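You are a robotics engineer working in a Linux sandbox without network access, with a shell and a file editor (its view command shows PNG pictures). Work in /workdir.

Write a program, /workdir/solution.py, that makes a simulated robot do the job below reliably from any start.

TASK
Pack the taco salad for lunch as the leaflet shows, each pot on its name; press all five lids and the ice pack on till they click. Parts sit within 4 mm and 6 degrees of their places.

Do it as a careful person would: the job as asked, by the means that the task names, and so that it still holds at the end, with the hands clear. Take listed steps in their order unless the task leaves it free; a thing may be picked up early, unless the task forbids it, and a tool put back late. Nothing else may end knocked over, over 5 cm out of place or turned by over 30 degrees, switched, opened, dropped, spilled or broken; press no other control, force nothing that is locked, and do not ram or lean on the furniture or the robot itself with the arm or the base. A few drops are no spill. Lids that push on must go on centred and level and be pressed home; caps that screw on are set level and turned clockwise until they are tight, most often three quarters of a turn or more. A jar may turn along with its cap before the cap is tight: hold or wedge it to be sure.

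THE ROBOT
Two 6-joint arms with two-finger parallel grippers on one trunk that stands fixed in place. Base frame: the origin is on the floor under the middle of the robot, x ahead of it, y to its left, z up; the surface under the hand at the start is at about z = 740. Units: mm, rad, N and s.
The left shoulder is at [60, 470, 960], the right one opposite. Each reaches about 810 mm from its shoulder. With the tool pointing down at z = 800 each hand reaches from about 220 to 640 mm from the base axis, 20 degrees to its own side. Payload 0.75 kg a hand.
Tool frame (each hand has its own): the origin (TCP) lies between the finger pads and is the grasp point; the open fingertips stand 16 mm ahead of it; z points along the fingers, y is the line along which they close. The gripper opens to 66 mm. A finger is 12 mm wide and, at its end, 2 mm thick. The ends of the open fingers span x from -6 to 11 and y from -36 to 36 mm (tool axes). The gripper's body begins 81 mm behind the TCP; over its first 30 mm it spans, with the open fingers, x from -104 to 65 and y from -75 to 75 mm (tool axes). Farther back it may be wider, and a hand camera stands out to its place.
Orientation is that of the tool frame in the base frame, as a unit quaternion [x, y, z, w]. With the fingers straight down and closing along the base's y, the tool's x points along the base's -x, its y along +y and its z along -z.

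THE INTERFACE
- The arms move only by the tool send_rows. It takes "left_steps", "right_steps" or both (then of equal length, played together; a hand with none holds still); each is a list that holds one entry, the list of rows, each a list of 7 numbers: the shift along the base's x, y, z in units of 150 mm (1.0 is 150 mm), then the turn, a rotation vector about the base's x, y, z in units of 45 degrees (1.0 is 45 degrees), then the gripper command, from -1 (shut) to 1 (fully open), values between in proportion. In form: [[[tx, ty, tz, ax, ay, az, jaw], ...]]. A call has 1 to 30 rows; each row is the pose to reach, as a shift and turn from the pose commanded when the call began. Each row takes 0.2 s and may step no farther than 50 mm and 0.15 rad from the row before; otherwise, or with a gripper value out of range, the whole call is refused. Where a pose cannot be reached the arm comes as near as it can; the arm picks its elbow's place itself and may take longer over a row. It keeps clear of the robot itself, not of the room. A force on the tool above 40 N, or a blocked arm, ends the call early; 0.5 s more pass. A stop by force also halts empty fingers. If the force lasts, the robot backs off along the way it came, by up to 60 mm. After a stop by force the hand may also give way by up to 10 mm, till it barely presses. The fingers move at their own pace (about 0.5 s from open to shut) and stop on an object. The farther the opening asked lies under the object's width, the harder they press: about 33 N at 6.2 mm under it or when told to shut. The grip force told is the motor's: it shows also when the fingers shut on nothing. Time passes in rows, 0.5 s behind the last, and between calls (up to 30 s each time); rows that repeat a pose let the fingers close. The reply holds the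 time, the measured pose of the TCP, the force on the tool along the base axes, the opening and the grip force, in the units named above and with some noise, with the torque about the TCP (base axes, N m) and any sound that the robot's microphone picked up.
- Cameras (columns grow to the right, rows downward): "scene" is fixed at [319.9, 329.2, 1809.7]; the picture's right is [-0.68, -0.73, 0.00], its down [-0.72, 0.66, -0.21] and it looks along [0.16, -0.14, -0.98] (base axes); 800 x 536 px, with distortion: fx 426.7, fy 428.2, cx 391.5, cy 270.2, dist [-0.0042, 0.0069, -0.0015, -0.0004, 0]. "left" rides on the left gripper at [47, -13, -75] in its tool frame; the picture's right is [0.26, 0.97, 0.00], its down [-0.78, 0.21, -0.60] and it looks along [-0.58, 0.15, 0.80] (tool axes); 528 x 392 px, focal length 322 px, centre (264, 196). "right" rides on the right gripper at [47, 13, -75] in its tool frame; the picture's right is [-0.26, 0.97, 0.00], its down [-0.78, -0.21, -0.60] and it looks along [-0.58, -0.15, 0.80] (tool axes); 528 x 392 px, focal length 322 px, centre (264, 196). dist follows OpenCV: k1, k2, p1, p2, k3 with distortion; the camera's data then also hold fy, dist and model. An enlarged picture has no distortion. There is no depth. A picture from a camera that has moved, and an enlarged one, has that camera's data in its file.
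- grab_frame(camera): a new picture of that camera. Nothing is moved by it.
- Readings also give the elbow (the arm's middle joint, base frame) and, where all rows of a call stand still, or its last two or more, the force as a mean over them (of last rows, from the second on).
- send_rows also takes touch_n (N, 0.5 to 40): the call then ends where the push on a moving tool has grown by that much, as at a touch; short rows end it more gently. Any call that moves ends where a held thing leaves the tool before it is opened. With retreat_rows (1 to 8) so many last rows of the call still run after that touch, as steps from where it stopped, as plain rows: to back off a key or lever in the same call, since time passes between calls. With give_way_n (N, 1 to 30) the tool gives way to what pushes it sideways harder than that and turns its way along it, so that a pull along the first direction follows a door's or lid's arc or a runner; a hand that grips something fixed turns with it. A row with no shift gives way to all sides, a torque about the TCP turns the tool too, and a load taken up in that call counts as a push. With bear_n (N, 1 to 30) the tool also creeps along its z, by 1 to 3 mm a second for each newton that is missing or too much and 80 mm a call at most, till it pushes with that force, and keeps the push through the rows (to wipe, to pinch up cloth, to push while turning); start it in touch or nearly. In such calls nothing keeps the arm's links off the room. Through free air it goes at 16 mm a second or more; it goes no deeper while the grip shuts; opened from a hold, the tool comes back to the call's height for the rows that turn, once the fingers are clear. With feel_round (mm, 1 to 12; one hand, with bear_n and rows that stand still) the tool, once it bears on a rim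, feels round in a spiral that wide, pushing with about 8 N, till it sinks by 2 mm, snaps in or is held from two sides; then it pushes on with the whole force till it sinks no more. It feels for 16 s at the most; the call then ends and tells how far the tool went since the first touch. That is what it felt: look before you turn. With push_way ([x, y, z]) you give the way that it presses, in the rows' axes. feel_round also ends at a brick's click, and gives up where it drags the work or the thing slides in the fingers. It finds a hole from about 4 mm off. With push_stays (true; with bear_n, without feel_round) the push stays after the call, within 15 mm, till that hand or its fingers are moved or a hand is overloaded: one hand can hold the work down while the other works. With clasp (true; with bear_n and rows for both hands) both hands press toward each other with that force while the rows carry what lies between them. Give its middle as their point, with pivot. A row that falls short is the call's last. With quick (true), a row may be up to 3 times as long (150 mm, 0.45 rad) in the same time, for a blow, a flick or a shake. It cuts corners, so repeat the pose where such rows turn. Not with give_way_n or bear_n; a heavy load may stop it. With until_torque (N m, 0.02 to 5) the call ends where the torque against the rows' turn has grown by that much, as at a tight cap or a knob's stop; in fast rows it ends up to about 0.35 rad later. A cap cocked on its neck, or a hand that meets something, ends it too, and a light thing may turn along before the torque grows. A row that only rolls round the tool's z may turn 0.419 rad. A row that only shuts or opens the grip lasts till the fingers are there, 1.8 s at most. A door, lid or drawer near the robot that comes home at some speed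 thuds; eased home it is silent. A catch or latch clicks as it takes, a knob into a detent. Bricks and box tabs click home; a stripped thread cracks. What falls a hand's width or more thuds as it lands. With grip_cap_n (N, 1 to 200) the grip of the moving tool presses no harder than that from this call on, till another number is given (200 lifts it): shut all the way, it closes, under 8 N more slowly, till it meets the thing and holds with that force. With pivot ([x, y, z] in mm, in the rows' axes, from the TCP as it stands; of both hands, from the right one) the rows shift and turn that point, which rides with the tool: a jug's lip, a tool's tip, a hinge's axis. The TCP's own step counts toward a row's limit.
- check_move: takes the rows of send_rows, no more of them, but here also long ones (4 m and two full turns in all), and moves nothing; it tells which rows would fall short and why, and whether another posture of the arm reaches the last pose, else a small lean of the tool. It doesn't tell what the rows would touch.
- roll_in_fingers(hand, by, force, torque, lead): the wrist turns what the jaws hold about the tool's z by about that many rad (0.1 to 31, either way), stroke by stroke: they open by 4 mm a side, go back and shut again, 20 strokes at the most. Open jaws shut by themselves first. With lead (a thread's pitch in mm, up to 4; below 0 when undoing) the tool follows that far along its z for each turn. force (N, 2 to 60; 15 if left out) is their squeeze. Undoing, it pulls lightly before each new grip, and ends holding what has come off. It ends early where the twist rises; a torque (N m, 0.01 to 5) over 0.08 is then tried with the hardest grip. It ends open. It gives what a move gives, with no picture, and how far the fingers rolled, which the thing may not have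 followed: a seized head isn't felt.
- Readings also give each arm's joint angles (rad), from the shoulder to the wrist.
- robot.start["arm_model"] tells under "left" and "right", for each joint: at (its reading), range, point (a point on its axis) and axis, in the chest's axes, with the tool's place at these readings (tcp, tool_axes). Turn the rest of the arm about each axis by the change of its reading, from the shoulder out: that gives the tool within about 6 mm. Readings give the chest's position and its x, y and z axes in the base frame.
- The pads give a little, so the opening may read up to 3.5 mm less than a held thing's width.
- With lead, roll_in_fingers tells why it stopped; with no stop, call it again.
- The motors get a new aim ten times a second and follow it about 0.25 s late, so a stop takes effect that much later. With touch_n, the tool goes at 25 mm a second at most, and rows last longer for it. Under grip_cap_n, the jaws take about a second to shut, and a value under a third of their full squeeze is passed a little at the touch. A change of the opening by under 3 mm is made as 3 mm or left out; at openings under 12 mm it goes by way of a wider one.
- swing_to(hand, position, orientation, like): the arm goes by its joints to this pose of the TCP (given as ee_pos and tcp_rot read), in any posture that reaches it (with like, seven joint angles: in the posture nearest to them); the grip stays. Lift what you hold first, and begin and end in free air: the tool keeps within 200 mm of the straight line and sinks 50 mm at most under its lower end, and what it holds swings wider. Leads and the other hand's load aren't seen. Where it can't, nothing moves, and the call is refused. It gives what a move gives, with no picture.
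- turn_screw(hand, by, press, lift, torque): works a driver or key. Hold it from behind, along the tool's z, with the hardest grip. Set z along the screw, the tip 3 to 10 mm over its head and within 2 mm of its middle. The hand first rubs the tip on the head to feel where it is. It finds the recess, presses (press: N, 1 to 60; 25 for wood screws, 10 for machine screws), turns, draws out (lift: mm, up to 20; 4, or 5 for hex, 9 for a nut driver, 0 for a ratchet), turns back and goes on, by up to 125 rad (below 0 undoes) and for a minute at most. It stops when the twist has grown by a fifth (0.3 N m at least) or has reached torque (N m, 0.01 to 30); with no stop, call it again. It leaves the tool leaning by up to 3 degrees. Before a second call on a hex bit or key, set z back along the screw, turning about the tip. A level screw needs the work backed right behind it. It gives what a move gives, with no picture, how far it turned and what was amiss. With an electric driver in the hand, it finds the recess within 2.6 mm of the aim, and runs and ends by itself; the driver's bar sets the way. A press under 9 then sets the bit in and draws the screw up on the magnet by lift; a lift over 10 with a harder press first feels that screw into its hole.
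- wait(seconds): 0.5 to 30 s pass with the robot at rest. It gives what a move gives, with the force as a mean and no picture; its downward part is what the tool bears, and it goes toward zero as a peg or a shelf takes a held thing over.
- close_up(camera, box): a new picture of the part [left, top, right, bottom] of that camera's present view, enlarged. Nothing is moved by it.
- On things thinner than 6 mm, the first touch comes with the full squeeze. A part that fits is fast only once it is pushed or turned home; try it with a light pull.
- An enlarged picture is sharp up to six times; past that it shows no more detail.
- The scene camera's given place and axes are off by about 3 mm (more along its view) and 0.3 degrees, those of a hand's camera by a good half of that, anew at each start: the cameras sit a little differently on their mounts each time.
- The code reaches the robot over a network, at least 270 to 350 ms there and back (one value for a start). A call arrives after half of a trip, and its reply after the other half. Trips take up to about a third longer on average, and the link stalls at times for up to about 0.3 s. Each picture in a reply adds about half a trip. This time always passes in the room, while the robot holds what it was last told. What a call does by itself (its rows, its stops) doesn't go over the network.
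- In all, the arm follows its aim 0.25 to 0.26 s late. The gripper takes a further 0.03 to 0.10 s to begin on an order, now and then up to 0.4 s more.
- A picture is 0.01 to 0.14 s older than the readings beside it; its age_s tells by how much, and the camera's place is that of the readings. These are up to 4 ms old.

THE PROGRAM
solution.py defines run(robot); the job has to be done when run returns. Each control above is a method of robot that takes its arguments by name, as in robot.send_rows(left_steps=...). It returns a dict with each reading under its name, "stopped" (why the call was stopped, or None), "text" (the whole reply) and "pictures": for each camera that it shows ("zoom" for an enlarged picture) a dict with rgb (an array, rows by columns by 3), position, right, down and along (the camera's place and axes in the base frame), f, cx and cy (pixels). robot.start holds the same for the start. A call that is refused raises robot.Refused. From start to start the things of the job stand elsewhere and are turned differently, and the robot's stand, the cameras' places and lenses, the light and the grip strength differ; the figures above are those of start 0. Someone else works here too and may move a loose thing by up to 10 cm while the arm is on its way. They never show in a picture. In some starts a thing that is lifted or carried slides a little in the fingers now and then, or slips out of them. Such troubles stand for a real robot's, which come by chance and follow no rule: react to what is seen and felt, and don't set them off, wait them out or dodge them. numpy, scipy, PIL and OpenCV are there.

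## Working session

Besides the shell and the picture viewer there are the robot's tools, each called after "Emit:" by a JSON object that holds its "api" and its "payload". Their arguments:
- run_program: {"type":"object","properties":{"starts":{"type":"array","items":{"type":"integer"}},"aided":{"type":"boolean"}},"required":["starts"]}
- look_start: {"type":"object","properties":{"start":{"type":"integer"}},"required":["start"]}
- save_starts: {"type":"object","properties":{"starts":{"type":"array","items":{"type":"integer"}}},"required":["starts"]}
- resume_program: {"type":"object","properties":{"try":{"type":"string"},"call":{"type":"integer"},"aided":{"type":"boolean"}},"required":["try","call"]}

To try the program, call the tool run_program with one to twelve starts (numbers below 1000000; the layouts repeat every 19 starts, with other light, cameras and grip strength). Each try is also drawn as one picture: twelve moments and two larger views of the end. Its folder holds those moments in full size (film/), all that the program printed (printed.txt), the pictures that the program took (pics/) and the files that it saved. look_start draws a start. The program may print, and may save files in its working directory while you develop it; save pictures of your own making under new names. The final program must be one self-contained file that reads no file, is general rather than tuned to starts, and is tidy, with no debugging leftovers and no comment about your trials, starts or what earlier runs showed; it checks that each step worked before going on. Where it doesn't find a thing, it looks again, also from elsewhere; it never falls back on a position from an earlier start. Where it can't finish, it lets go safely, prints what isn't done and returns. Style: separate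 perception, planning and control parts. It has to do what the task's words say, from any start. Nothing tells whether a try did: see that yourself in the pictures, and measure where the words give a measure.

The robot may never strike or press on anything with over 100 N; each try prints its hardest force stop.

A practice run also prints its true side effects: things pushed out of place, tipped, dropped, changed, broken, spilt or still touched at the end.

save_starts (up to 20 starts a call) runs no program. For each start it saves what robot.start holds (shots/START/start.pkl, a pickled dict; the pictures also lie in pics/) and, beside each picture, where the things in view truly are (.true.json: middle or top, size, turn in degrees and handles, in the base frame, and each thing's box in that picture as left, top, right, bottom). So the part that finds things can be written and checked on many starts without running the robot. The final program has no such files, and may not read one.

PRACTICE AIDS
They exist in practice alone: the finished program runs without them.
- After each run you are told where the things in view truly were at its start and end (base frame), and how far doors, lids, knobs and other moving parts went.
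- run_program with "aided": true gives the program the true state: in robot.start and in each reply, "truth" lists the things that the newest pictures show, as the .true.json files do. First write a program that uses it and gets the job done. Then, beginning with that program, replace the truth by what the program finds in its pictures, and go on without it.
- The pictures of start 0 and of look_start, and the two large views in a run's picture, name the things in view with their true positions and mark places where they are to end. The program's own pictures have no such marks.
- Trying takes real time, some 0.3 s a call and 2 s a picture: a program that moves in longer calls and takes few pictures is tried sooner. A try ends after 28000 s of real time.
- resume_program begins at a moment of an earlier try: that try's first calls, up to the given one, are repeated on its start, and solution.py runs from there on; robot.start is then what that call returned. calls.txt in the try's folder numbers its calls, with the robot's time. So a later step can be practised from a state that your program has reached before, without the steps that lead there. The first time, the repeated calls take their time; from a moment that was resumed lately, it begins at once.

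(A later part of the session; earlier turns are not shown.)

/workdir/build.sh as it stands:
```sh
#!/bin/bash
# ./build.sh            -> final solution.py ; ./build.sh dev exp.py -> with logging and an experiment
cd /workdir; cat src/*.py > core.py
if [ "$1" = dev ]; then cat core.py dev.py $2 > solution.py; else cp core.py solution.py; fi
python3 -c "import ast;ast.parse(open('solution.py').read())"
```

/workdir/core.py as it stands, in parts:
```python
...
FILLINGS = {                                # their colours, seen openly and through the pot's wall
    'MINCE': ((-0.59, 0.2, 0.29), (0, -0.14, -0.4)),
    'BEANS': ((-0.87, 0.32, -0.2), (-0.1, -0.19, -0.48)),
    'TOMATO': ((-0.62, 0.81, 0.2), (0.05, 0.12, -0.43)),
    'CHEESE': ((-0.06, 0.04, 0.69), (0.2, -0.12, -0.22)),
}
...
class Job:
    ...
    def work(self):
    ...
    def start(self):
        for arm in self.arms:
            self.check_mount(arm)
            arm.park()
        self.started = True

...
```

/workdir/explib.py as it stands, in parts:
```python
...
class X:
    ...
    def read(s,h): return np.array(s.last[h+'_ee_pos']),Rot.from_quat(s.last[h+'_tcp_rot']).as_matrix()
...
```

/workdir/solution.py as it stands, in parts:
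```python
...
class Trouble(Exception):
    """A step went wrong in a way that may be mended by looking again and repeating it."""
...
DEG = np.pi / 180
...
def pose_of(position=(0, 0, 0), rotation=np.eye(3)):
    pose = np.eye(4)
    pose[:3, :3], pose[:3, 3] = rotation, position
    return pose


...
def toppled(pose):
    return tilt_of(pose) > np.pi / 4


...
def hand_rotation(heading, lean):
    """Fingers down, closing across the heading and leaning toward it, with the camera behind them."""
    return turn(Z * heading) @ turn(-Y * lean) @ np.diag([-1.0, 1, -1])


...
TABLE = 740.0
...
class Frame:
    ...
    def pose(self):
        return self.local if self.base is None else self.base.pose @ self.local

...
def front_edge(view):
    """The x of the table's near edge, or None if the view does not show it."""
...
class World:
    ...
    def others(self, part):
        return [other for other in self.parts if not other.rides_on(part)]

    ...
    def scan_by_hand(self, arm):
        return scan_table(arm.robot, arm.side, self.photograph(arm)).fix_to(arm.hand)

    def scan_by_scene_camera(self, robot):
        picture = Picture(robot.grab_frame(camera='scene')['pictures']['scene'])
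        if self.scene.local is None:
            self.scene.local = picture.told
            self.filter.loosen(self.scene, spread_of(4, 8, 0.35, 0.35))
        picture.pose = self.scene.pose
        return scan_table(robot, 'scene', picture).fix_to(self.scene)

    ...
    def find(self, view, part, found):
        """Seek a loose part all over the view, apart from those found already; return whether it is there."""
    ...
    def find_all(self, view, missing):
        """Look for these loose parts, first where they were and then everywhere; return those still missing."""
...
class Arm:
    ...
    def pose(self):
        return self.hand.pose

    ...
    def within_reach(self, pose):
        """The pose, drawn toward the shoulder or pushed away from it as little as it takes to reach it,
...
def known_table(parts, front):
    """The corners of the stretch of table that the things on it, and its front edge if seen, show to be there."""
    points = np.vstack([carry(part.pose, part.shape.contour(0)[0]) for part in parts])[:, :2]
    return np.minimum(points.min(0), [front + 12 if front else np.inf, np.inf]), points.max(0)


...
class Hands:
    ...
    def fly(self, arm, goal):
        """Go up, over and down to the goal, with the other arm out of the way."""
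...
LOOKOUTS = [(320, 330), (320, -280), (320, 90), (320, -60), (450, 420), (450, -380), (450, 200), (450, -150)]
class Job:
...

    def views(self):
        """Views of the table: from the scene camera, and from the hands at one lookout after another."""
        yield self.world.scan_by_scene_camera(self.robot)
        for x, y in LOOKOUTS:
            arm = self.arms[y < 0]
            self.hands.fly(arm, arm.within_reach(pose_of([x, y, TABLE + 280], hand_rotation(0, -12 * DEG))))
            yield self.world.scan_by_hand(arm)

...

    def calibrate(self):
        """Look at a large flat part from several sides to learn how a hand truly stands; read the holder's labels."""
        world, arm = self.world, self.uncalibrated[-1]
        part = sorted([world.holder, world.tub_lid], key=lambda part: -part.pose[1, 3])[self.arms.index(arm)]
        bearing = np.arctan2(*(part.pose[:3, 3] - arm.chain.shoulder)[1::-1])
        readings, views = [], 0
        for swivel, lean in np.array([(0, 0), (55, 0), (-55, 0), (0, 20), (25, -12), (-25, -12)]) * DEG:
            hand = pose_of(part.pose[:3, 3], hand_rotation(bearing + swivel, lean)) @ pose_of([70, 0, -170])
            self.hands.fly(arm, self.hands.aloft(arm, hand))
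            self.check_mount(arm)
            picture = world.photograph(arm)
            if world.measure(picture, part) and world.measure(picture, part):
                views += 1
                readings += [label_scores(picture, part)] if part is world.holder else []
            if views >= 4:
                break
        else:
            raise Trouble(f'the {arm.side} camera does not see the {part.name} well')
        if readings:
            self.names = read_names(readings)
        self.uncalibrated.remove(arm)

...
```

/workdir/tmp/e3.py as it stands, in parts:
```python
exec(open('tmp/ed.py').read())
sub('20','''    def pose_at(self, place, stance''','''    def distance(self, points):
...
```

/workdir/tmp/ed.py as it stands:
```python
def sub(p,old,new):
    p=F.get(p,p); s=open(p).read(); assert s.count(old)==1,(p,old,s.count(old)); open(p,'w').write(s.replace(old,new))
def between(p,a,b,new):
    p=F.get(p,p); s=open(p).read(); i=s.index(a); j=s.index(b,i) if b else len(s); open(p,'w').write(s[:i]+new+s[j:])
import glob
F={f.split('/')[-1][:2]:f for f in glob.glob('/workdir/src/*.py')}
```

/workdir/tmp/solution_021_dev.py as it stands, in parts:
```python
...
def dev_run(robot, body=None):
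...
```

View /workdir/tmp/sheet.png

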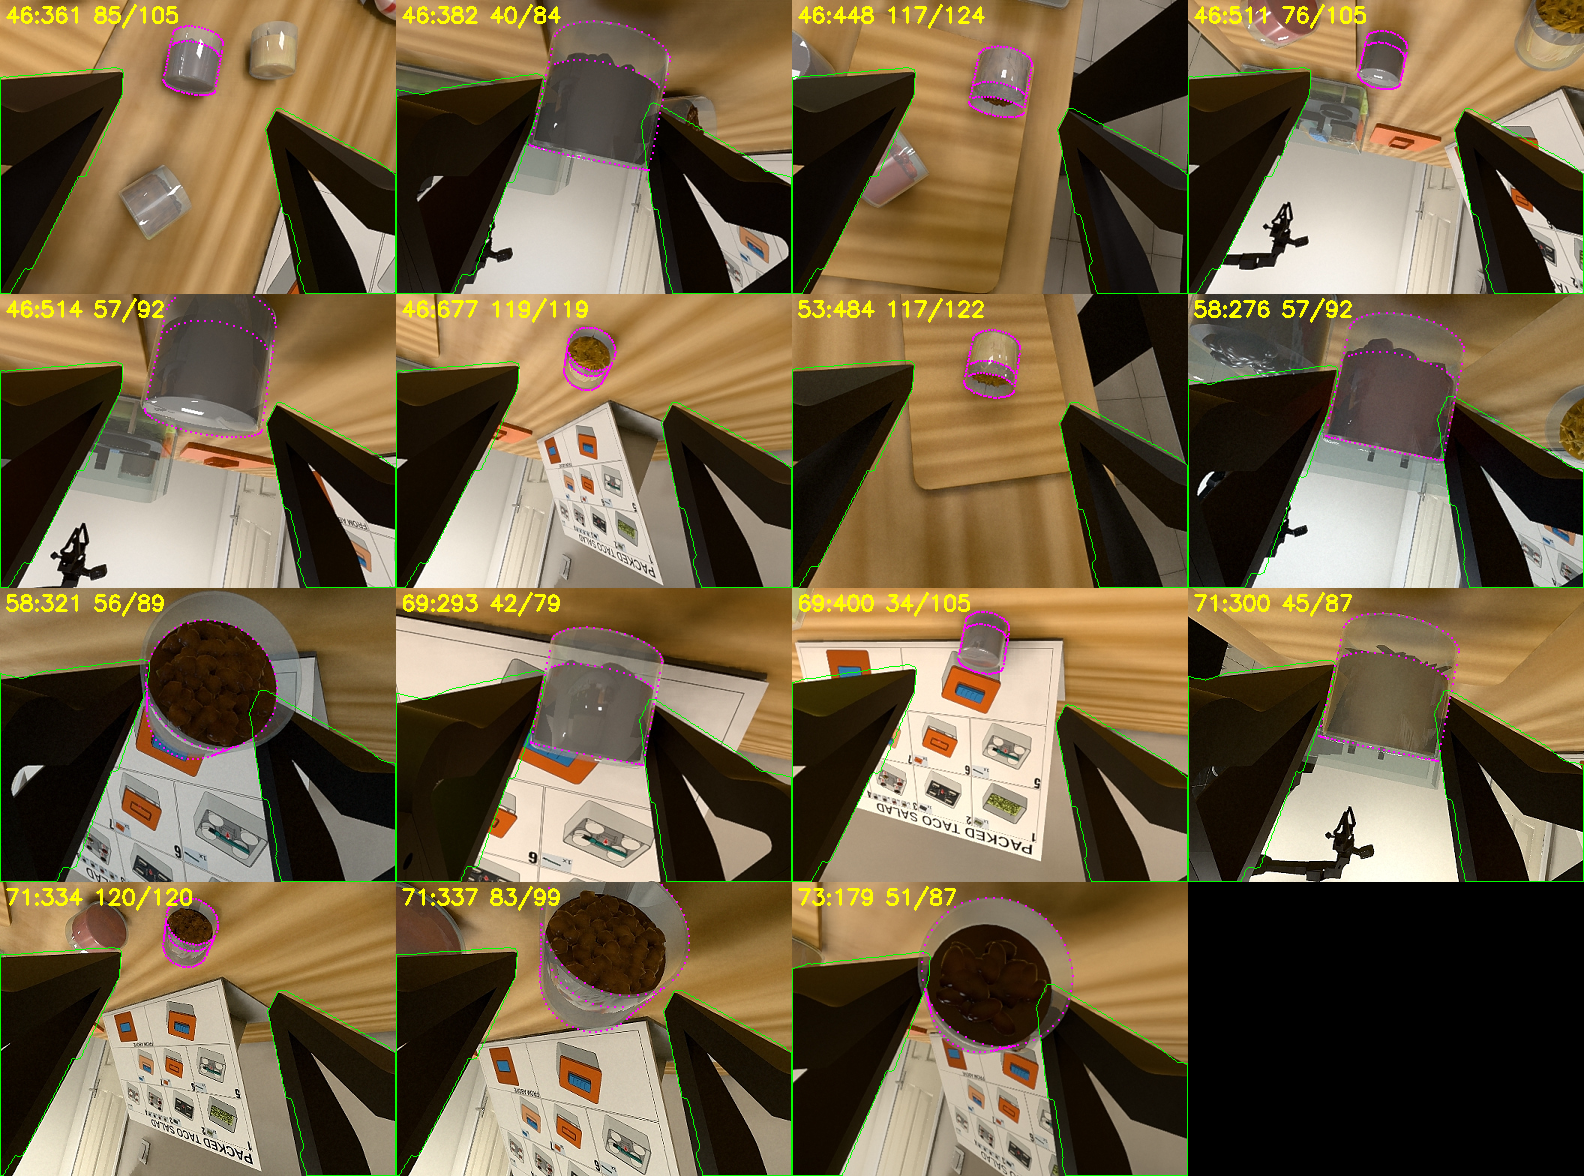

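```bash
cd /workdir && cat > tmp/e.py <<'E'
exec(open('tmp/ed.py').read())
between('70','''    def views(self):''','''    def calibrate(self):''','''    def view_from(self, lookout):
        arm = self.arms[int(lookout[1] < 0)]
        self.hands.fly(arm, arm.within_reach(pose_of([*lookout, TABLE + 280], hand_rotation(0, -12 * DEG))))
        return self.world.scan_by_hand(arm)

    def views(self):
        """Views of the table: in turn from the scene camera, which the arms hide other parts from each time,
        and from a hand at one lookout after another. The lookouts shift with each trouble."""
        for lookout in LOOKOUTS + 40 * np.sin(np.array([1.3, 2.1]) * self.troubles):
            yield self.world.scan_by_scene_camera(self.robot)
            yield self.view_from(lookout)

    def survey(self):
        world = self.world
        missing, front = [part for part in world.everything if part.base is None], None
        for count, view in enumerate(self.views()):
            missing, front = world.find_all(view, missing), front or front_edge(view)
            sought = [part for part in missing if part not in world.boards or (part.local is None and count < 7)]
            if not sought:
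                break
        unknown = [part.name for part in missing if part.local is None and part not in world.boards]
        if unknown:
            raise Trouble(f'not found: {", ".join(unknown)}')
        for pot in world.pots.values():
            if toppled(pot.pose):       # which way up it lies shows best from straight above
                world.find(self.view_from(pot.pose[:2, 3] - [50, 0]), pot, world.others(pot))
        if self.bounds is None:
            self.bounds = known_table(world.parts, front)

''')
E
python3 tmp/e.py; ./r -c pass; cat mock.py | head -150; cat mk.sh; grep -n "#24[0-9]" runs/021_start74/trace.txt | head -20; grep -n "STEP #244\|STEP #119" runs/021_start74/trace.txt runs/021_start60/trace.txt; cat runs/022_start74/solution.py | tail -22
```

```text
"ideal kinematic mock (no pictures): ./r mock.py LAYOUTS... ; checks logic, reach and planning"
import sys,pickle,json,io,contextlib,traceback,time
exec(open('/workdir/core.py').read())
np.set_printoptions(suppress=True,precision=1,linewidth=200)
class Refused(Exception): pass
class Mock:
    Refused=Refused
    def __init__(s,lay):
        lay,_,seed=lay.partition(':'); s.rng=np.random.default_rng([int(lay),int(seed)]) if seed else None
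        s.start=pickle.load(open(f'/workdir/shots/{lay}/start.pkl','rb')); s.T=json.load(open(f'/workdir/shots/{lay}/pics/000_scene.true.json'))['things']; s.T+=[dict(name='prep board',centre=[465,353,743.5],size=[220,160,7],yaw=-92)]*(lay=='3'); s.n=0; s.lay=lay; s.rows=0; s.worst={}
    def reply(s,arm,pose,text=''):
        q=np.zeros(7); j=arm.chain.solve(pose); q[JOINTS]=j; h=arm.side; w=max(arm.jaw,arm.grip.handle.width if arm.grip else 0)
        return {f'{h}_ee_pos':pose[:3,3],f'{h}_tcp_rot':Rotation.from_matrix(pose[:3,:3]).as_quat(),f'{h}_joint angles':q,f'{h}_gripper_width':w,f'{h}_force':[0,0,0],'text':text,'stopped':None}
    def swing_to(s,hand,position,orientation,like): return s.reply(s.job.arms[hand=='right'],pose_of(position,Rotation.from_quat(orientation).as_matrix()))
    def send_rows(s,**k):
        arm=s.job.arms['right_steps' in k]; rows=k[arm.side+'_steps'][0]; s.n+=1; s.rows+=len(rows); assert len(rows)<=30
        for r in rows:
            p=nudged(arm.command,np.array(r[:6])*np.repeat([150,45*DEG],3)); j=arm.chain.solve(p)
            if j is None or np.any(np.clip(j,*arm.chain.limits.T)!=j): s.worst['unreach '+s.step]=-1
            pts=carry(p,hand_points(arm.jaw))
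            if np.any((pts[:,0]<176)&(pts[:,2]<860)): s.worst['stand '+s.step]=-1
            if j is not None: p=nudged(p,arm.hand.error(j)); pts=carry(p,hand_points(arm.jaw))
            if arm.load: pts=np.vstack([pts,*arm.load.shape.hulls(p@arm.load.local)]) if s.flying else pts
            for o in s.job.world.parts:
                if apart(o.pose,p)<260 and not(arm.grip and arm.load is None) and arm.jaw+(arm.load is not None)>0:
                    d=o.distance(pts).min()
                    if d<(10 if s.flying else 0) and not ('pot lid' in s.step and 'pot' in o.name and d>-7): key=f'{s.step}/{o.name}'+'*'*s.flying; s.worst[key]=min(s.worst.get(key,99),round(float(d),1))
        return s.reply(arm,nudged(arm.command,np.array(r[:6])*np.repeat([150,45*DEG],3)),'snap' if s.force>20 else '')
    force=0; flying=False; step=''
def survey(job):
    w=job.world
    if w.tub.local is not None: return
    T=job.robot.T; tp=lambda t:flat_pose([*t['centre'][:2],t['centre'][2]-t['size'][2]/2],t['yaw']*DEG); get=lambda n:[tp(t) for t in T if t['name']==n]
    for p in w.everything:
        n={'tub':'salad tub','holder':'pot holder','fork':'travel fork','beans pot':'bean pot'}.get(p.name,p.name)
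        L=get(n)[w.lids.index(p):] if p in w.lids else [tp(t) for t in T if t['name']=='prep board' and t['size'][0]==2*p.shape.half[0]] if p in w.boards else get(n)
        if L: w.put(p,L[0],np.eye(6))
        else: print('no truth',p.name); w.put(p,flat_pose([350+60*len(w.parts)%200,-200,747]),np.eye(6))
    rng=job.robot.rng
    if rng:
        for a in job.arms: a.hand.correct(rng.normal(size=24)*np.sqrt(np.diag(Hand.SPREAD))*np.r_[np.full(12,.4),np.full(6,.85),np.zeros(6)])
        for p in w.everything: p.local=pose_of([*rng.normal(size=2)*1.5,0])@p.local
    job.bounds=known_table(w.parts,{0:328,1:338,3:334,12:284,13:284,14:288,8:288,18:332,6:284,11:284}.get(int(job.robot.lay),236 if min(t['centre'][0] for t in T)<330 else None))
    job.victim=rng and rng.random()<.85 and rng.choice([p for p in w.everything if p not in w.boards])
def disturb(job,p):
        w,rng=job.world,job.robot.rng; job.victim=None; P=resting_places(p.shape,yaw_of(p.pose),w.others(p),job.bounds); P=P[np.linalg.norm(P-p.pose[:3,3],axis=1)<100]
        if len(P): q=P[rng.integers(len(P))]; print(f'[{p.name} by {(q-p.pose[:3,3])[:2]}]',end=' '); p.local=flat_pose(q,yaw_of(p.pose))
Job.survey=survey; World.photograph=lambda s,a:None; World.measure=lambda s,p,q:True; find_mount=lambda a:None; label_scores=lambda p,h:np.eye(4)
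Chain.lead=lambda s,j,d:np.zeros(6)
def lower(s,goal,stride=5.,way=Z): s.line(raised(goal,0 if stride==8 else 3),pace=4); return 0 if stride==8 else 3
def push(s,over,force): s.robot.force=force; s.play([s.command]); s.robot.force=0
Arm.lower=lower; Arm.push=push
_t=Arm.travel
def travel(s,g): s.robot.flying=True; _t(s,g); s.robot.flying=False
Arm.travel=travel
_pc=plan_carry
def plan_carry(arms,seat,*a):
    plan,stop=_pc(arms,seat,*a); plan and print(f'{plan.part.name[:2]}:{plan.arm.side[0].upper()}{np.arccos(-plan.grip.hand[2,2])/DEG:.0f}{"p" if plan.grip.handle.width<7 else ""}({plan.cost:.0f}){"" if stop else ">"}',end=' '); return plan,stop
_n=Job.next_step
def next_step(s):
    st=_n(s); v=getattr(s,'victim',None)
    if v and st and (st==s.draw_tub_near and v is s.world.tub or getattr(st,'args',0) and st.args[0].part is v): disturb(s,v); st=_n(s)
    s.robot.step=st and getattr(st,'func',st).__name__[:5]+''.join(' '+a.part.name for a in getattr(st,'args',[])) or ''; return st
Job.next_step=next_step; MOST_TROUBLES=2; MOST_STEPS=60
if __name__=='__main__':
  for lay in sys.argv[1:]:
    m=Mock(lay); m.job=job=Job(m); print(lay,end=' '); t=time.time()
    try: job.work(); job.finish()
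    except Exception: traceback.print_exc()
    print('   tub',job.world.tub.pose[:2,3],round(yaw_of(job.world.tub.pose)/DEG),'calls',m.n,'rows',m.rows,m.worst,round(time.time()-t),flush=True)
#!/bin/bash
# ./mk.sh SEED... : mock on all layouts with these seeds, two at a time
cd /workdir; ./r -c pass; L=""; for s in "$@"; do for l in $(seq 0 18); do L="$L $l:$s"; done; done
echo $L | tr ' ' '\n' | OMP_NUM_THREADS=1 OPENBLAS_NUM_THREADS=1 xargs -P2 -I{} sh -c 'python3 mock.py {} > tmp/mock_{}.txt 2>&1'
for x in $L; do cat tmp/mock_$x.txt | tr '\n' ' ' | sed 's/The lunch is packed./OK/; s/  */ /g'; echo; done
203:  #240 l shut -> 45.0
204:   #242 see cheese pot(held) True *77/80 77/80 77/80 [-0.1 -0.1 -0.2 -0.2  0.2  0. ] -> [425.4 252.8 771.3 y-3 t0.2]
205:   #244 TEXT heard: thud | stopped in row 7 (left hand): the held thing left the tool; the commanded pose is now the measured one
207:STEP #244 t 544 take_stock
runs/021_start74/trace.txt:207:STEP #244 t 544 take_stock
runs/021_start60/trace.txt:106:STEP #119 t 271 take_stock
def run(robot):
    robot.wait(seconds=1)
```

```bash
cd /workdir && head -5 runs/021_start74/calls.txt | cut -c1-200; grep -n "left the tool" runs/021_start74/calls.txt | cut -c1-200; wc -l runs/021_start74/calls.txt runs/022_start74/calls.txt; tail -3 runs/022_start74/calls.txt | cut -c1-200; awk '$0 ~ / 54[0-9]\./' runs/021_start74/calls.txt | cut -c1-140 | head; awk '$0 ~ / 2(69|70|71|72)\./' runs/021_start60/calls.txt | cut -c1-140 | head; sed -n 96,110p runs/021_start60/trace.txt | cut -c1-160
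```

```text
1 0.2 s grab_frame
2 2.9 s swing_to
3 3.4 s grab_frame
4 5.8 s swing_to
5 6.2 s grab_frame
  623 runs/021_start74/calls.txt
  290 runs/022_start74/calls.txt
  913 total
288 618.2 s close_up
289 623.6 s send_rows
290 625.6 s wait
243 542.5 s send_rows
244 544.5 s send_rows
245 546.4 s send_rows
246 548.4 s send_rows
119 271.3 s send_rows
  #111 l set z 809.8 err [-0.4  1.4  0.7  0.2  0.1  0. ] F [-2.8  1.  -0.3]
  #112 l set z 809.6 err [-0.6  0.5  0.5  0.1 -0.   0. ] F [-2.1  0.8  0.1]
  #113 l low z 805.6 err [ 2.  -0.7  3.2 -0.2 -0.6  0.1] F [-3.   1.4  2.7]
  #114 l low z 802.2 err [ 0.5 -0.1  2.5 -0.1 -0.2  0.1] F [-0.8  1.1  3.5]
  #115 l low z 796.8 err [ 0.9 -2.1  1.7 -0.2 -0.5  0. ] F [-0.6  0.   1.6]
  #116 l low z 793.3 err [-0.5 -1.4  0.8 -0.  -0.1 -0.2] F [-0.6 -0.8  0.7]
  #117 l low z 789.3 err [ 0.6 -0.4  1.2  0.1 -0.2 -0.1] F [-1.4  1.   0.3]
  #118 l low z 788.1 err [-0.  -0.6  0.  -0.   0.1  0.2] F [-0.9  1.4 -0.2]
  #119 l shut -> 37.6
Trouble: the fingers missed the mince pot
STEP #119 t 271 take_stock
   #133 see tub lid True 328/339  -> [705.8 -169.3 740.0 y7 t0.0]
   #133 see holder True 213/230 213/230  -> [521.8 139.9 774.0 y-173 t0.0]
   #133 see pot lid True 73/73  -> [502.6 -217.8 744.6 y-0 t0.1]
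   #133 see pot lid True 71/71  -> [498.1 -145.5 744.6 y-0 t0.1]
```

```bash
cd /workdir && cat > exp3.py <<'E'
MOST_TROUBLES = 6
def body(job):
    global STOP
    for name, pot in job.world.pots.items(): pot.shape.tint = FILLINGS[name][1]
    target = job.world.pots['CHEESE' if RESUME[1] == 244 else 'MINCE']
    STOP = lambda j: target.checked
    job.work()
def run(robot):
    global RESUME
    RESUME = ('021_start74', 244) if robot.start['time'] > 400 else ('021_start60', 119)
    dev_run(robot, body)
E
./build.sh dev exp3.py
```

```text
(no output)
```

Emit:
{"api": "resume_program", "payload": {"try": "021_start74", "call": 244}}

```text
start 74: the program ran to its end; ended at 809 s after 114 calls; force stops 0; side effects: none; picture: runs/024_start74/film.png
truly, at the start (base frame, mm): salad tub middle [571.0, 59.0, 785.0], turned 156.0 degrees; pot holder middle [623.0, 298.0, 759.0], turned -96.0 degrees; mince pot middle [349.0, 216.0, 768.0], turned 13.0 degrees; bean pot middle [329.0, 329.0, 768.0], turned -49.0 degrees; tomato pot middle [432.0, 353.0, 768.0], turned -92.0 degrees; cheese pot middle [429.0, 253.0, 768.0], turned -92.0 degrees; travel fork middle [348.0, -151.0, 752.0], turned -114.0 degrees; pot lid middle [458.0, -122.0, 753.0], turned -90.0 degrees; pot lid middle [458.0, -194.0, 753.0], turned -90.0 degrees; pot lid middle [458.0, -266.0, 753.0], turned -90.0 degrees; pot lid middle [458.0, -338.0, 753.0], turned -90.0 degrees; tub lid middle [635.0, -283.0, 751.0], turned -172.0 degrees; ice pack middle [339.0, -294.0, 758.0], turned 70.0 degrees; prep board middle [413.0, -230.0, 743.0], turned -90.0 degrees; prep board middle [390.0, 304.0, 743.0], turned -92.0 degrees
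truly, at the end (base frame, mm): salad tub middle [404.0, 13.0, 785.0], turned -180.0 degrees; pot holder middle [403.0, 11.0, 793.0], turned 0.0 degrees; mince pot middle [349.0, 53.0, 798.0], turned -56.0 degrees; bean pot middle [457.0, 53.0, 798.0], turned 35.0 degrees; tomato pot middle [349.0, -31.0, 798.0], turned 165.0 degrees; cheese pot middle [459.0, -31.0, 798.0], turned -93.0 degrees; travel fork middle [348.0, -151.0, 752.0], turned -114.0 degrees; pot lid middle [458.0, -122.0, 753.0], turned -90.0 degrees; pot lid middle [458.0, -194.0, 753.0], turned -90.0 degrees; pot lid middle [458.0, -266.0, 753.0], turned -90.0 degrees; pot lid middle [458.0, -338.0, 753.0], turned -90.0 degrees; tub lid middle [635.0, -283.0, 751.0], turned -172.0 degrees; ice pack middle [339.0, -294.0, 758.0], turned 70.0 degrees; prep board middle [390.0, 304.0, 743.0], turned -92.0 degrees; prep board middle [413.0, -230.0, 743.0], turned -90.0 degrees
The cheese pot has slipped out of the fingers.
Not packed: tub lid, pot lid, pot lid, pot lid, pot lid, ice pack, fork
END calls 358 sim 808.5 real 285 cpu 28 troubles 2
```

Emit:
{"api": "resume_program", "payload": {"try": "021_start60", "call": 119}}

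```text
start 60: the program ran to its end; ended at 526 s after 115 calls; force stops 0; side effects: none; picture: runs/025_start60/film.png
truly, at the start (base frame, mm): salad tub middle [568.0, 89.0, 785.0], turned -172.0 degrees; pot holder middle [650.0, 345.0, 759.0], turned -90.0 degrees; mince pot middle [376.0, 285.0, 767.0], turned 84.0 degrees; bean pot middle [394.0, 380.0, 768.0], turned -48.0 degrees; tomato pot middle [507.0, 401.0, 768.0], turned -92.0 degrees; cheese pot middle [526.0, 325.0, 768.0], turned -117.0 degrees; travel fork middle [412.0, -119.0, 752.0], turned -87.0 degrees; pot lid middle [474.0, -67.0, 753.0], turned -77.0 degrees; pot lid middle [499.0, -144.0, 753.0], turned -87.0 degrees; pot lid middle [503.0, -216.0, 753.0], turned -87.0 degrees; pot lid middle [507.0, -288.0, 753.0], turned -87.0 degrees; tub lid middle [706.0, -169.0, 751.0], turned 7.0 degrees; ice pack middle [420.0, -265.0, 758.0], turned -87.0 degrees; prep board middle [456.0, -183.0, 743.0], turned -87.0 degrees; prep board middle [465.0, 353.0, 743.0], turned -92.0 degrees
truly, at the end (base frame, mm): salad tub middle [523.0, 140.0, 785.0], turned -173.0 degrees; pot holder middle [524.0, 140.0, 793.0], turned -173.0 degrees; mince pot middle [585.0, 104.0, 798.0], turned 178.0 degrees; bean pot middle [399.0, 379.0, 768.0], turned -47.0 degrees; tomato pot middle [511.0, 403.0, 768.0], turned -91.0 degrees; cheese pot middle [532.0, 328.0, 768.0], turned -116.0 degrees; travel fork middle [412.0, -119.0, 752.0], turned -87.0 degrees; pot lid middle [474.0, -67.0, 753.0], turned -77.0 degrees; pot lid middle [499.0, -144.0, 753.0], turned -87.0 degrees; pot lid middle [503.0, -216.0, 753.0], turned -87.0 degrees; pot lid middle [507.0, -288.0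, 753.0], turned -87.0 degrees; tub lid middle [706.0, -169.0, 751.0], turned 7.0 degrees; ice pack middle [420.0, -265.0, 758.0], turned -87.0 degrees; prep board middle [470.0, 353.0, 743.0], turned -90.0 degrees
Not packed: tub lid, pot lid, pot lid, pot lid, pot lid, ice pack, fork, beans pot, tomato pot, cheese pot
END calls 234 sim 526.3 real 267 cpu 27 troubles 1
```

```bash
cd /workdir; cp -r src tmp/src_025; for r in 024_start74 025_start60; do grep -E "STEP|PLAN|Trouble|(see|find) (cheese|mince) pot|find .*False" runs/$r/trace.txt | cut -c1-150 | head -34; echo; done
```

```text
STEP #244 t 0 take_stock
   #255 find cheese pot True 93/93 [562.2 278.7 786.2 y-21 t179.2]
   #261 find cheese pot True 82/84 [562.8 277.8 781.9 y-25 t179.3]
STEP #261 t 569 carry cheese pot
 PLAN cheese pot [562.8 277.8 781.9 y-25 t179.3] left cost 0.5 lean 140 pt (0, 0, 34) head -59 stop [433.2 303.8 770.0 y90 t90.0] cpu 14.1
   #264 see cheese pot True *104/105 [ 0.7  1.  -2.9 -0.8 -0.4  4. ] -> [563.2 278.4 779.9 y-68 t179.0]
   #267 see cheese pot True *81/87 [ 0.   2.   1.2 -0.6 -0.6  4.8] -> [563.3 278.6 780.8 y-58 t178.6]
   #275 see cheese pot(held) True *60/82 61/82 62/82 [-0.2  0.9  1.2 -0.7  0.3 -0. ] -> [565.7 279.8 806.4 y-44 t177.8]
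   #281 see cheese pot(held) True *72/82 72/82 72/82 [ 0.1 -0.5  0.4  0.2 -0.   0.4] -> [432.7 304.3 784.5 y-150 t90.0]
STEP #290 t 654 carry cheese pot
 PLAN cheese pot [433.4 303.9 767.1 y-150 t90.0] left cost 0.6 lean 40 pt (0, 0, 34) head 90 stop [561.0 317.9 740.0 y0 t0.0] cpu 1.1
   #293 see cheese pot True *119/124 [ 2.8  4.4  0.1 -0.8 -0.   0.2] -> [434.9 306.0 767.0 y-150 t90.6]
   #296 see cheese pot True *95/103 96/103 96/103 [-0.3  0.5  0.4  0.1 -0.   0.1] -> [434.8 306.3 767.3 y-150 t90.6]
   #303 see cheese pot(held) True *73/79 73/79 73/79 [-0.1 -0.2  0.3  0.   0.   0.2] -> [434.0 306.6 790.9 y-149 t90.5]
   #309 see cheese pot(held) True 38/80 *59/78 59/78 [ 0.7 -1.  -3.4 -3.4 -2.3  0. ] -> [561.6 317.1 752.7 y60 t3.5]
STEP #318 t 722 carry cheese pot
 PLAN cheese pot [562.2 317.0 741.9 y60 t0.0] left cost 5.0 lean 18 pt (0, 0, 34) head -15 stop False cpu 0.5
   #321 see cheese pot True *100/100 [ 0.6 -1.3 -1.6  0.3 -0.6 -0. ] -> [562.4 316.2 740.6 y60 t0.5]
   #324 see cheese pot True *78/84 78/84 78/84 [-0.1 -0.  -0.1 -0.   0.4 -0.1] -> [562.4 316.2 740.6 y60 t0.3]
   #331 see cheese pot(held) True *75/79 75/79 75/79 [ 0.1  0.   0.  -0.1 -0.1 -0. ] -> [561.6 316.3 764.6 y60 t0.4]
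   #335 see cheese pot(held) True *73/79 73/79 73/79 [ 0.1 -0.2 -0.1 -0.1  0.  -0. ] -> [378.5 94.2 855.9 y15 t0.1]
   #338 see cheese pot(held) True *76/79 76/79 76/79 [-0.1  0.2  0.1  0.1  0.   0. ] -> [455.6 -33.6 789.0 y15 t0.3]
   #348 see cheese pot(held) True *56/78 53/83 58/79 [-0.2  0.3  0.3  0.1  0.1  0. ] -> [455.9 -34.5 777.6 y15 t0.1]
STEP #353 t 795 inspect cheese pot
   #355 see cheese pot True *74/74 [-0.7  0.4  1.   0.   0.   0. ] -> [458.1 -36.9 778.1 y15 t0.4]

STEP #119 t 0 take_stock
   #133 see mince pot False 31/99 43/100 38/95  -> [379.0 284.4 746.5 y-0 t18.3]
   #133 see cheese pot True 92/97 *92/97 [ 5.8  2.5 -1.   0.1 -0.1  0.3] -> [530.5 329.0 744.6 y0 t0.5]
   #133 find mince pot True 81/107 [378.5 269.7 768.2 y144 t90.1]
   #139 find mince pot True 103/107 [377.7 269.1 764.9 y144 t90.1]
STEP #139 t 303 carry mince pot
 PLAN mince pot [377.7 269.1 764.9 y144 t90.1] left cost 0.1 lean 90 pt (0, 0, 34) head -36 stop [639.4 384.3 763.0 y120 t90.0] cpu 10.2
   #141 see mince pot True *103/105 [ 1.1 -0.9 -3.9 -0.1 -0.2 -0.1] -> [378.2 268.6 762.5 y144 t90.2]
   #144 see mince pot True *87/104 87/104 88/104 [-0.  -0.1 -0.6  0.  -0.   0.1] -> [378.2 268.6 762.1 y144 t90.1]
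   #151 see mince pot(held) True *73/87 73/87 73/87 [ 0.3 -0.  -0.1 -0.  -0.1 -0. ] -> [378.6 268.3 785.6 y144 t90.2]
   #156 see mince pot(held) True *77/87 77/87 77/87 [ 0.1 -0.1 -0.1 -0.  -0.   0.1] -> [637.5 384.8 776.6 y120 t89.8]
STEP #166 t 376 carry mince pot
 PLAN mince pot [641.2 384.3 761.5 y119 t90.0] left cost 0.6 lean 45 pt (0, 0, 34) head 119 stop [685.0 311.4 740.0 y0 t0.0] cpu 1.1
   #169 see mince pot True *121/124 [ 1.1  1.5 -1.3 -0.5 -0.3  0.1] -> [641.8 385.0 760.5 y119 t90.4]
   #172 see mince pot True *103/104 [-0.9  0.7  1.3  0.2  0.1 -0. ] -> [641.5 385.3 761.6 y119 t90.3]
   #178 see mince pot(held) True *82/85 82/85 82/85 [ 0.  -0.2  0.2 -0.1 -0.1 -0. ] -> [642.7 385.6 786.5 y119 t90.5]
   #184 see mince pot(held) True 47/86 56/86 *59/84 [-0.6  0.   0.1 -2.   0.6  0.1] -> [683.8 311.6 755.1 y-45 t1.7]
STEP #194 t 444 carry mince pot
 PLAN mince pot [686.5 311.3 741.1 y-44 t0.0] left cost 2.0 lean 18 pt (0, 0, 34) head -14 stop False cpu 0.1
   #196 see mince pot True *97/99 [ 1.  -0.1 -0.7  0.1 -0.6 -0. ] -> [687.1 311.3 740.6 y-44 t0.5]
   #199 see mince pot True *84/91 82/91 85/91 [-0.1 -0.1 -0.2  0.1  0.1 -0.1] -> [687.0 311.2 740.5 y-45 t0.4]
   #207 see mince pot(held) True *75/78 75/78 75/78 [ 0.4 -0.   0.7  0.1 -0.4  0. ] -> [685.8 310.6 763.8 y-44 t0.5]
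   #211 see mince pot(held) True *77/79 [ 0.2 -0.3 -0.9  0.3  0.2 -0. ] -> [490.2 224.4 855.0 y-83 t0.2]
   #214 see mince pot(held) True *75/78 76/78 76/78 [ 0.   0.  -0.4  0.3  0.2 -0. ] -> [580.0 105.0 787.7 y-83 t0.4]
   #224 see mince pot(held) True 60/78 *65/81 60/81 [ 0.2 -0.  -0.4  0.2 -0.2  0. ] -> [582.6 104.6 776.8 y-83 t0.3]
STEP #229 t 514 inspect mince pot
   #231 see mince pot True *67/74 67/74 67/74 [-0.2  0.   0.5  0.  -0.4  0. ] -> [583.6 103.7 777.1 y-83 t0.6]
```

```bash
cd /workdir && timeout 570 ./mk.sh 4 | cut -c1-330
```

```text
0:4 ho:L0(1) mi:L6(2) be:L6(2) to:L12(1) ch:L18(1) po:R12(1)> po:L6(1) po:L18(1) po:R6(0)> po:L6(1) po:R6(0)> po:L12(1) [fork by [ 22.8 -91.7]] fo:L24(3) tu:R36p(12)> tu:L24(2) ic:R12(1)> ic:L0(1) OK tub [526. 167.3] 39 calls 467 rows 3827 {} 37 
1:4 [tub by [-48.9 -25.9]] ho:L18p(2) mi:L18(1) be:L12(1) to:L6(2) ch:L6(2) po:R18(1)> po:L6(1) po:R12(0)> po:L6(1) po:R12(0)> po:L18(1) po:R12(0)> po:L12(1) fo:R18(1)> fo:L0(1) tu:R36p(12)> tu:L18(4) ic:R0(0)> ic:L18(2) OK tub [519. 164.5] 24 calls 508 rows 4200 {} 44 
2:4 ho:L0(0) mi:L12(2) be:L18(1) to:L6(2) ch:L18(1) po:R24(2) [pot lid by [-9.3 76.6]] po:R12(1) po:R12(1) po:R6(1) fo:R18(1)> fo:R12(2) tu:R12(1) ic:R12(1) OK tub [364.6 42.4] -74 calls 382 rows 3121 {} 31 
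3:4 ho:L6p(1) mi:L18(1) be:L12(1) to:L6(2) ch:L6(2) po:R6(0)> po:L6(1) po:R0(0)> po:L6(1) po:R0(0)> po:L18(1) [pot lid by [ 7.1 47.5]] po:R0(0)> po:L12(1) fo:R6(1)> fo:L0(1) tu:R36(10)> tu:L36(10) ic:R0(0)> ic:L30(4) OK tub [515.5 124.2] -160 calls 505 rows 4222 {} 49 
4:4 ho:L0(0) mi:L12(1) be:L12(1) to:L6(2) ch:L12(1) po:R18(1) po:R12(1) po:R12(1) po:R6(2) fo:R0(1) [tub lid by [-12.5 30.3]] tu:R0(0) ic:R0(1) OK tub [331.5 54.8] -88 calls 365 rows 2882 {} 29 
5:4 ho:L6p(1) mi:L18(1) be:L18(1) to:L6(2) ch:L12(2) po:R24(3) po:R24(3) [pot lid by [-4.5 46. ]] po:R6(2) po:R12(1) fo:R12(1) tu:R18(1) ic:R12(1) OK tub [377.8 43.7] -93 calls 365 rows 2880 {} 25 
6:4 ho:L0(0) mi:L12(1) be:L12(1) to:L6(2) [cheese pot by [-55.2 68.5]] ch:L12(1) po:R30(6) po:R30(4) po:R6(2) po:R12(2) fo:R18(1) tu:R18(1) ic:R18(2) OK tub [373.7 61.8] 89 calls 368 rows 3001 {} 25 
7:4 ho:L0(0) mi:L12(1) be:L18(1) to:L6(2) ch:L12(1) po:R12(1) po:R12(1) po:R12(1) po:R6(2) [fork by [ 42.2 -79.5]] fo:R0(0) tu:R0(0) ic:R0(1) OK tub [328.1 -6.9] -90 calls 367 rows 2902 {} 28 
8:4 ho:L6(1) mi:L6(2) be:L12(2) to:L12(1) ch:L18(1) [pot lid by [-0.7 -0.6]] po:R36(8) po:R18(3) po:R24(3) po:R6(1) fo:R24(4) tu:R30(6) ic:R30(6) OK tub [406.7 55.1] -175 calls 372 rows 3122 {} 24 
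9:4 ho:L0(0) mi:L6(2) be:L12(2) to:L12(1) ch:L12(1) [pot lid by [-51.2 -11.4]] po:L12(2) po:L12(2) po:L24(2) po:R24(4) fo:L6(1) tu:R30p(10) ic:L30(4) OK tub [349.2 180.3] -176 calls 373 rows 3051 {} 25 
10:4 ho:L0(0) mi:L6(2) [beans pot by [ 11.9 -94.4]] be:L12(2) to:L12(1) ch:L18(1) po:R18(1) po:R24(2) po:R6(1) po:R6(1) fo:R6(1) tu:R12(1) ic:R12(2) OK tub [353.4 38.9] -4 calls 364 rows 2934 {} 24 
11:4 ho:L6(1) mi:L6(2) be:L6(2) [tomato pot by [43.2 52.1]] to:L18(1) ch:L24(2) po:R12(1) po:R18(1) po:R6(1) po:R6(1) fo:R0(1) tu:R18(1) ic:R6(1) OK tub [397.5 -4.1] -1 calls 363 rows 2855 {} 25 
12:4 ho:L6(1) [mince pot by [ 15. -45.2]] mi:L12(2) be:L24(3) to:L6(2) ch:L24(4) po:R0(0)> po:L12(1) po:R30(6) po:R0(0)> po:L24(2) po:R24(3) fo:R0(1)> fo:L6(1) tu:R30p(8) ic:R0(1)> ic:L12(1) OK tub [485.7 60.6] -62 calls 460 rows 3840 {} 38 
13:4 ho:L0(0) mi:L6(2) [beans pot by [ 22.1 -30.4]] be:L6(2) to:L12(1) ch:L18(1) po:R24(2) po:R18(1) po:R12(1) po:R6(1) fo:R12(1) tu:R12(1) ic:R12(1) OK tub [403.9 24.6] -174 calls 364 rows 2911 {} 23 
14:4 ho:L0(0) mi:L6(2) be:L6(2) to:L12(1) ch:L12(1) po:R12(1) po:R24(2) po:R6(1) po:R6(1) [fork by [23. -2.5]] fo:R0(1) tu:R12(4) ic:R6(1) OK tub [390.3 6.9] 0 calls 358 rows 2830 {} 26 
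15:4 ho:L18(1) mi:R18(1) be:L24(4) to:L6(2) ch:L24(4) po:R12(1) po:R12(1) po:R12(1) po:R6(2) [fork by [ 64.5 -49.6]] fo:R0(1) tu:R0(0) ic:R0(1) OK tub [365.8 -37.6] -89 calls 367 rows 2940 {} 26 
16:4 ho:L0(0) mi:L12(2) be:L12(1) to:L6(2) [cheese pot by [-55.6 64.5]] ch:L12(1) po:R24(2) po:R24(3) Trouble: the right arm cannot take that pose po:R18(6) po:R12(1) po:R6(2) fo:R12(1) tu:R12(1) ic:R12(1) OK tub [329.8 39.5] -89 calls 384 rows 3069 {} 29 
17:4 ho:L0(1) mi:L6(2) be:L12(2) to:L12(1) ch:L18(1) po:R18(1) [pot lid by [-43.9 -25. ]] po:R12(1) po:R6(1) po:R6(1) fo:R0(1) tu:R6(0) ic:R0(1) OK tub [348.1 24.4] 180 calls 363 rows 2895 {} 29 
18:4 [holder by [-11.6 -2.2]] ho:L12p(1) mi:L12(1) be:L18(1) to:L6(2) ch:L6(2) po:R18(1)> po:L12(1) po:R6(0)> po:L6(2) po:R0(0)> po:L24(2) po:R6(0)> po:L6(1) fo:L0(2) tu:R30p(8)> tu:L18(3) ic:R18(1)> ic:L6(1) OK tub [540.6 161.3] -77 calls 488 rows 4035 {} 40 
```

```bash
cd /workdir; ./build.sh dev exp1.py; cat exp1.py
```

```text
MOST_TROUBLES = 6
```

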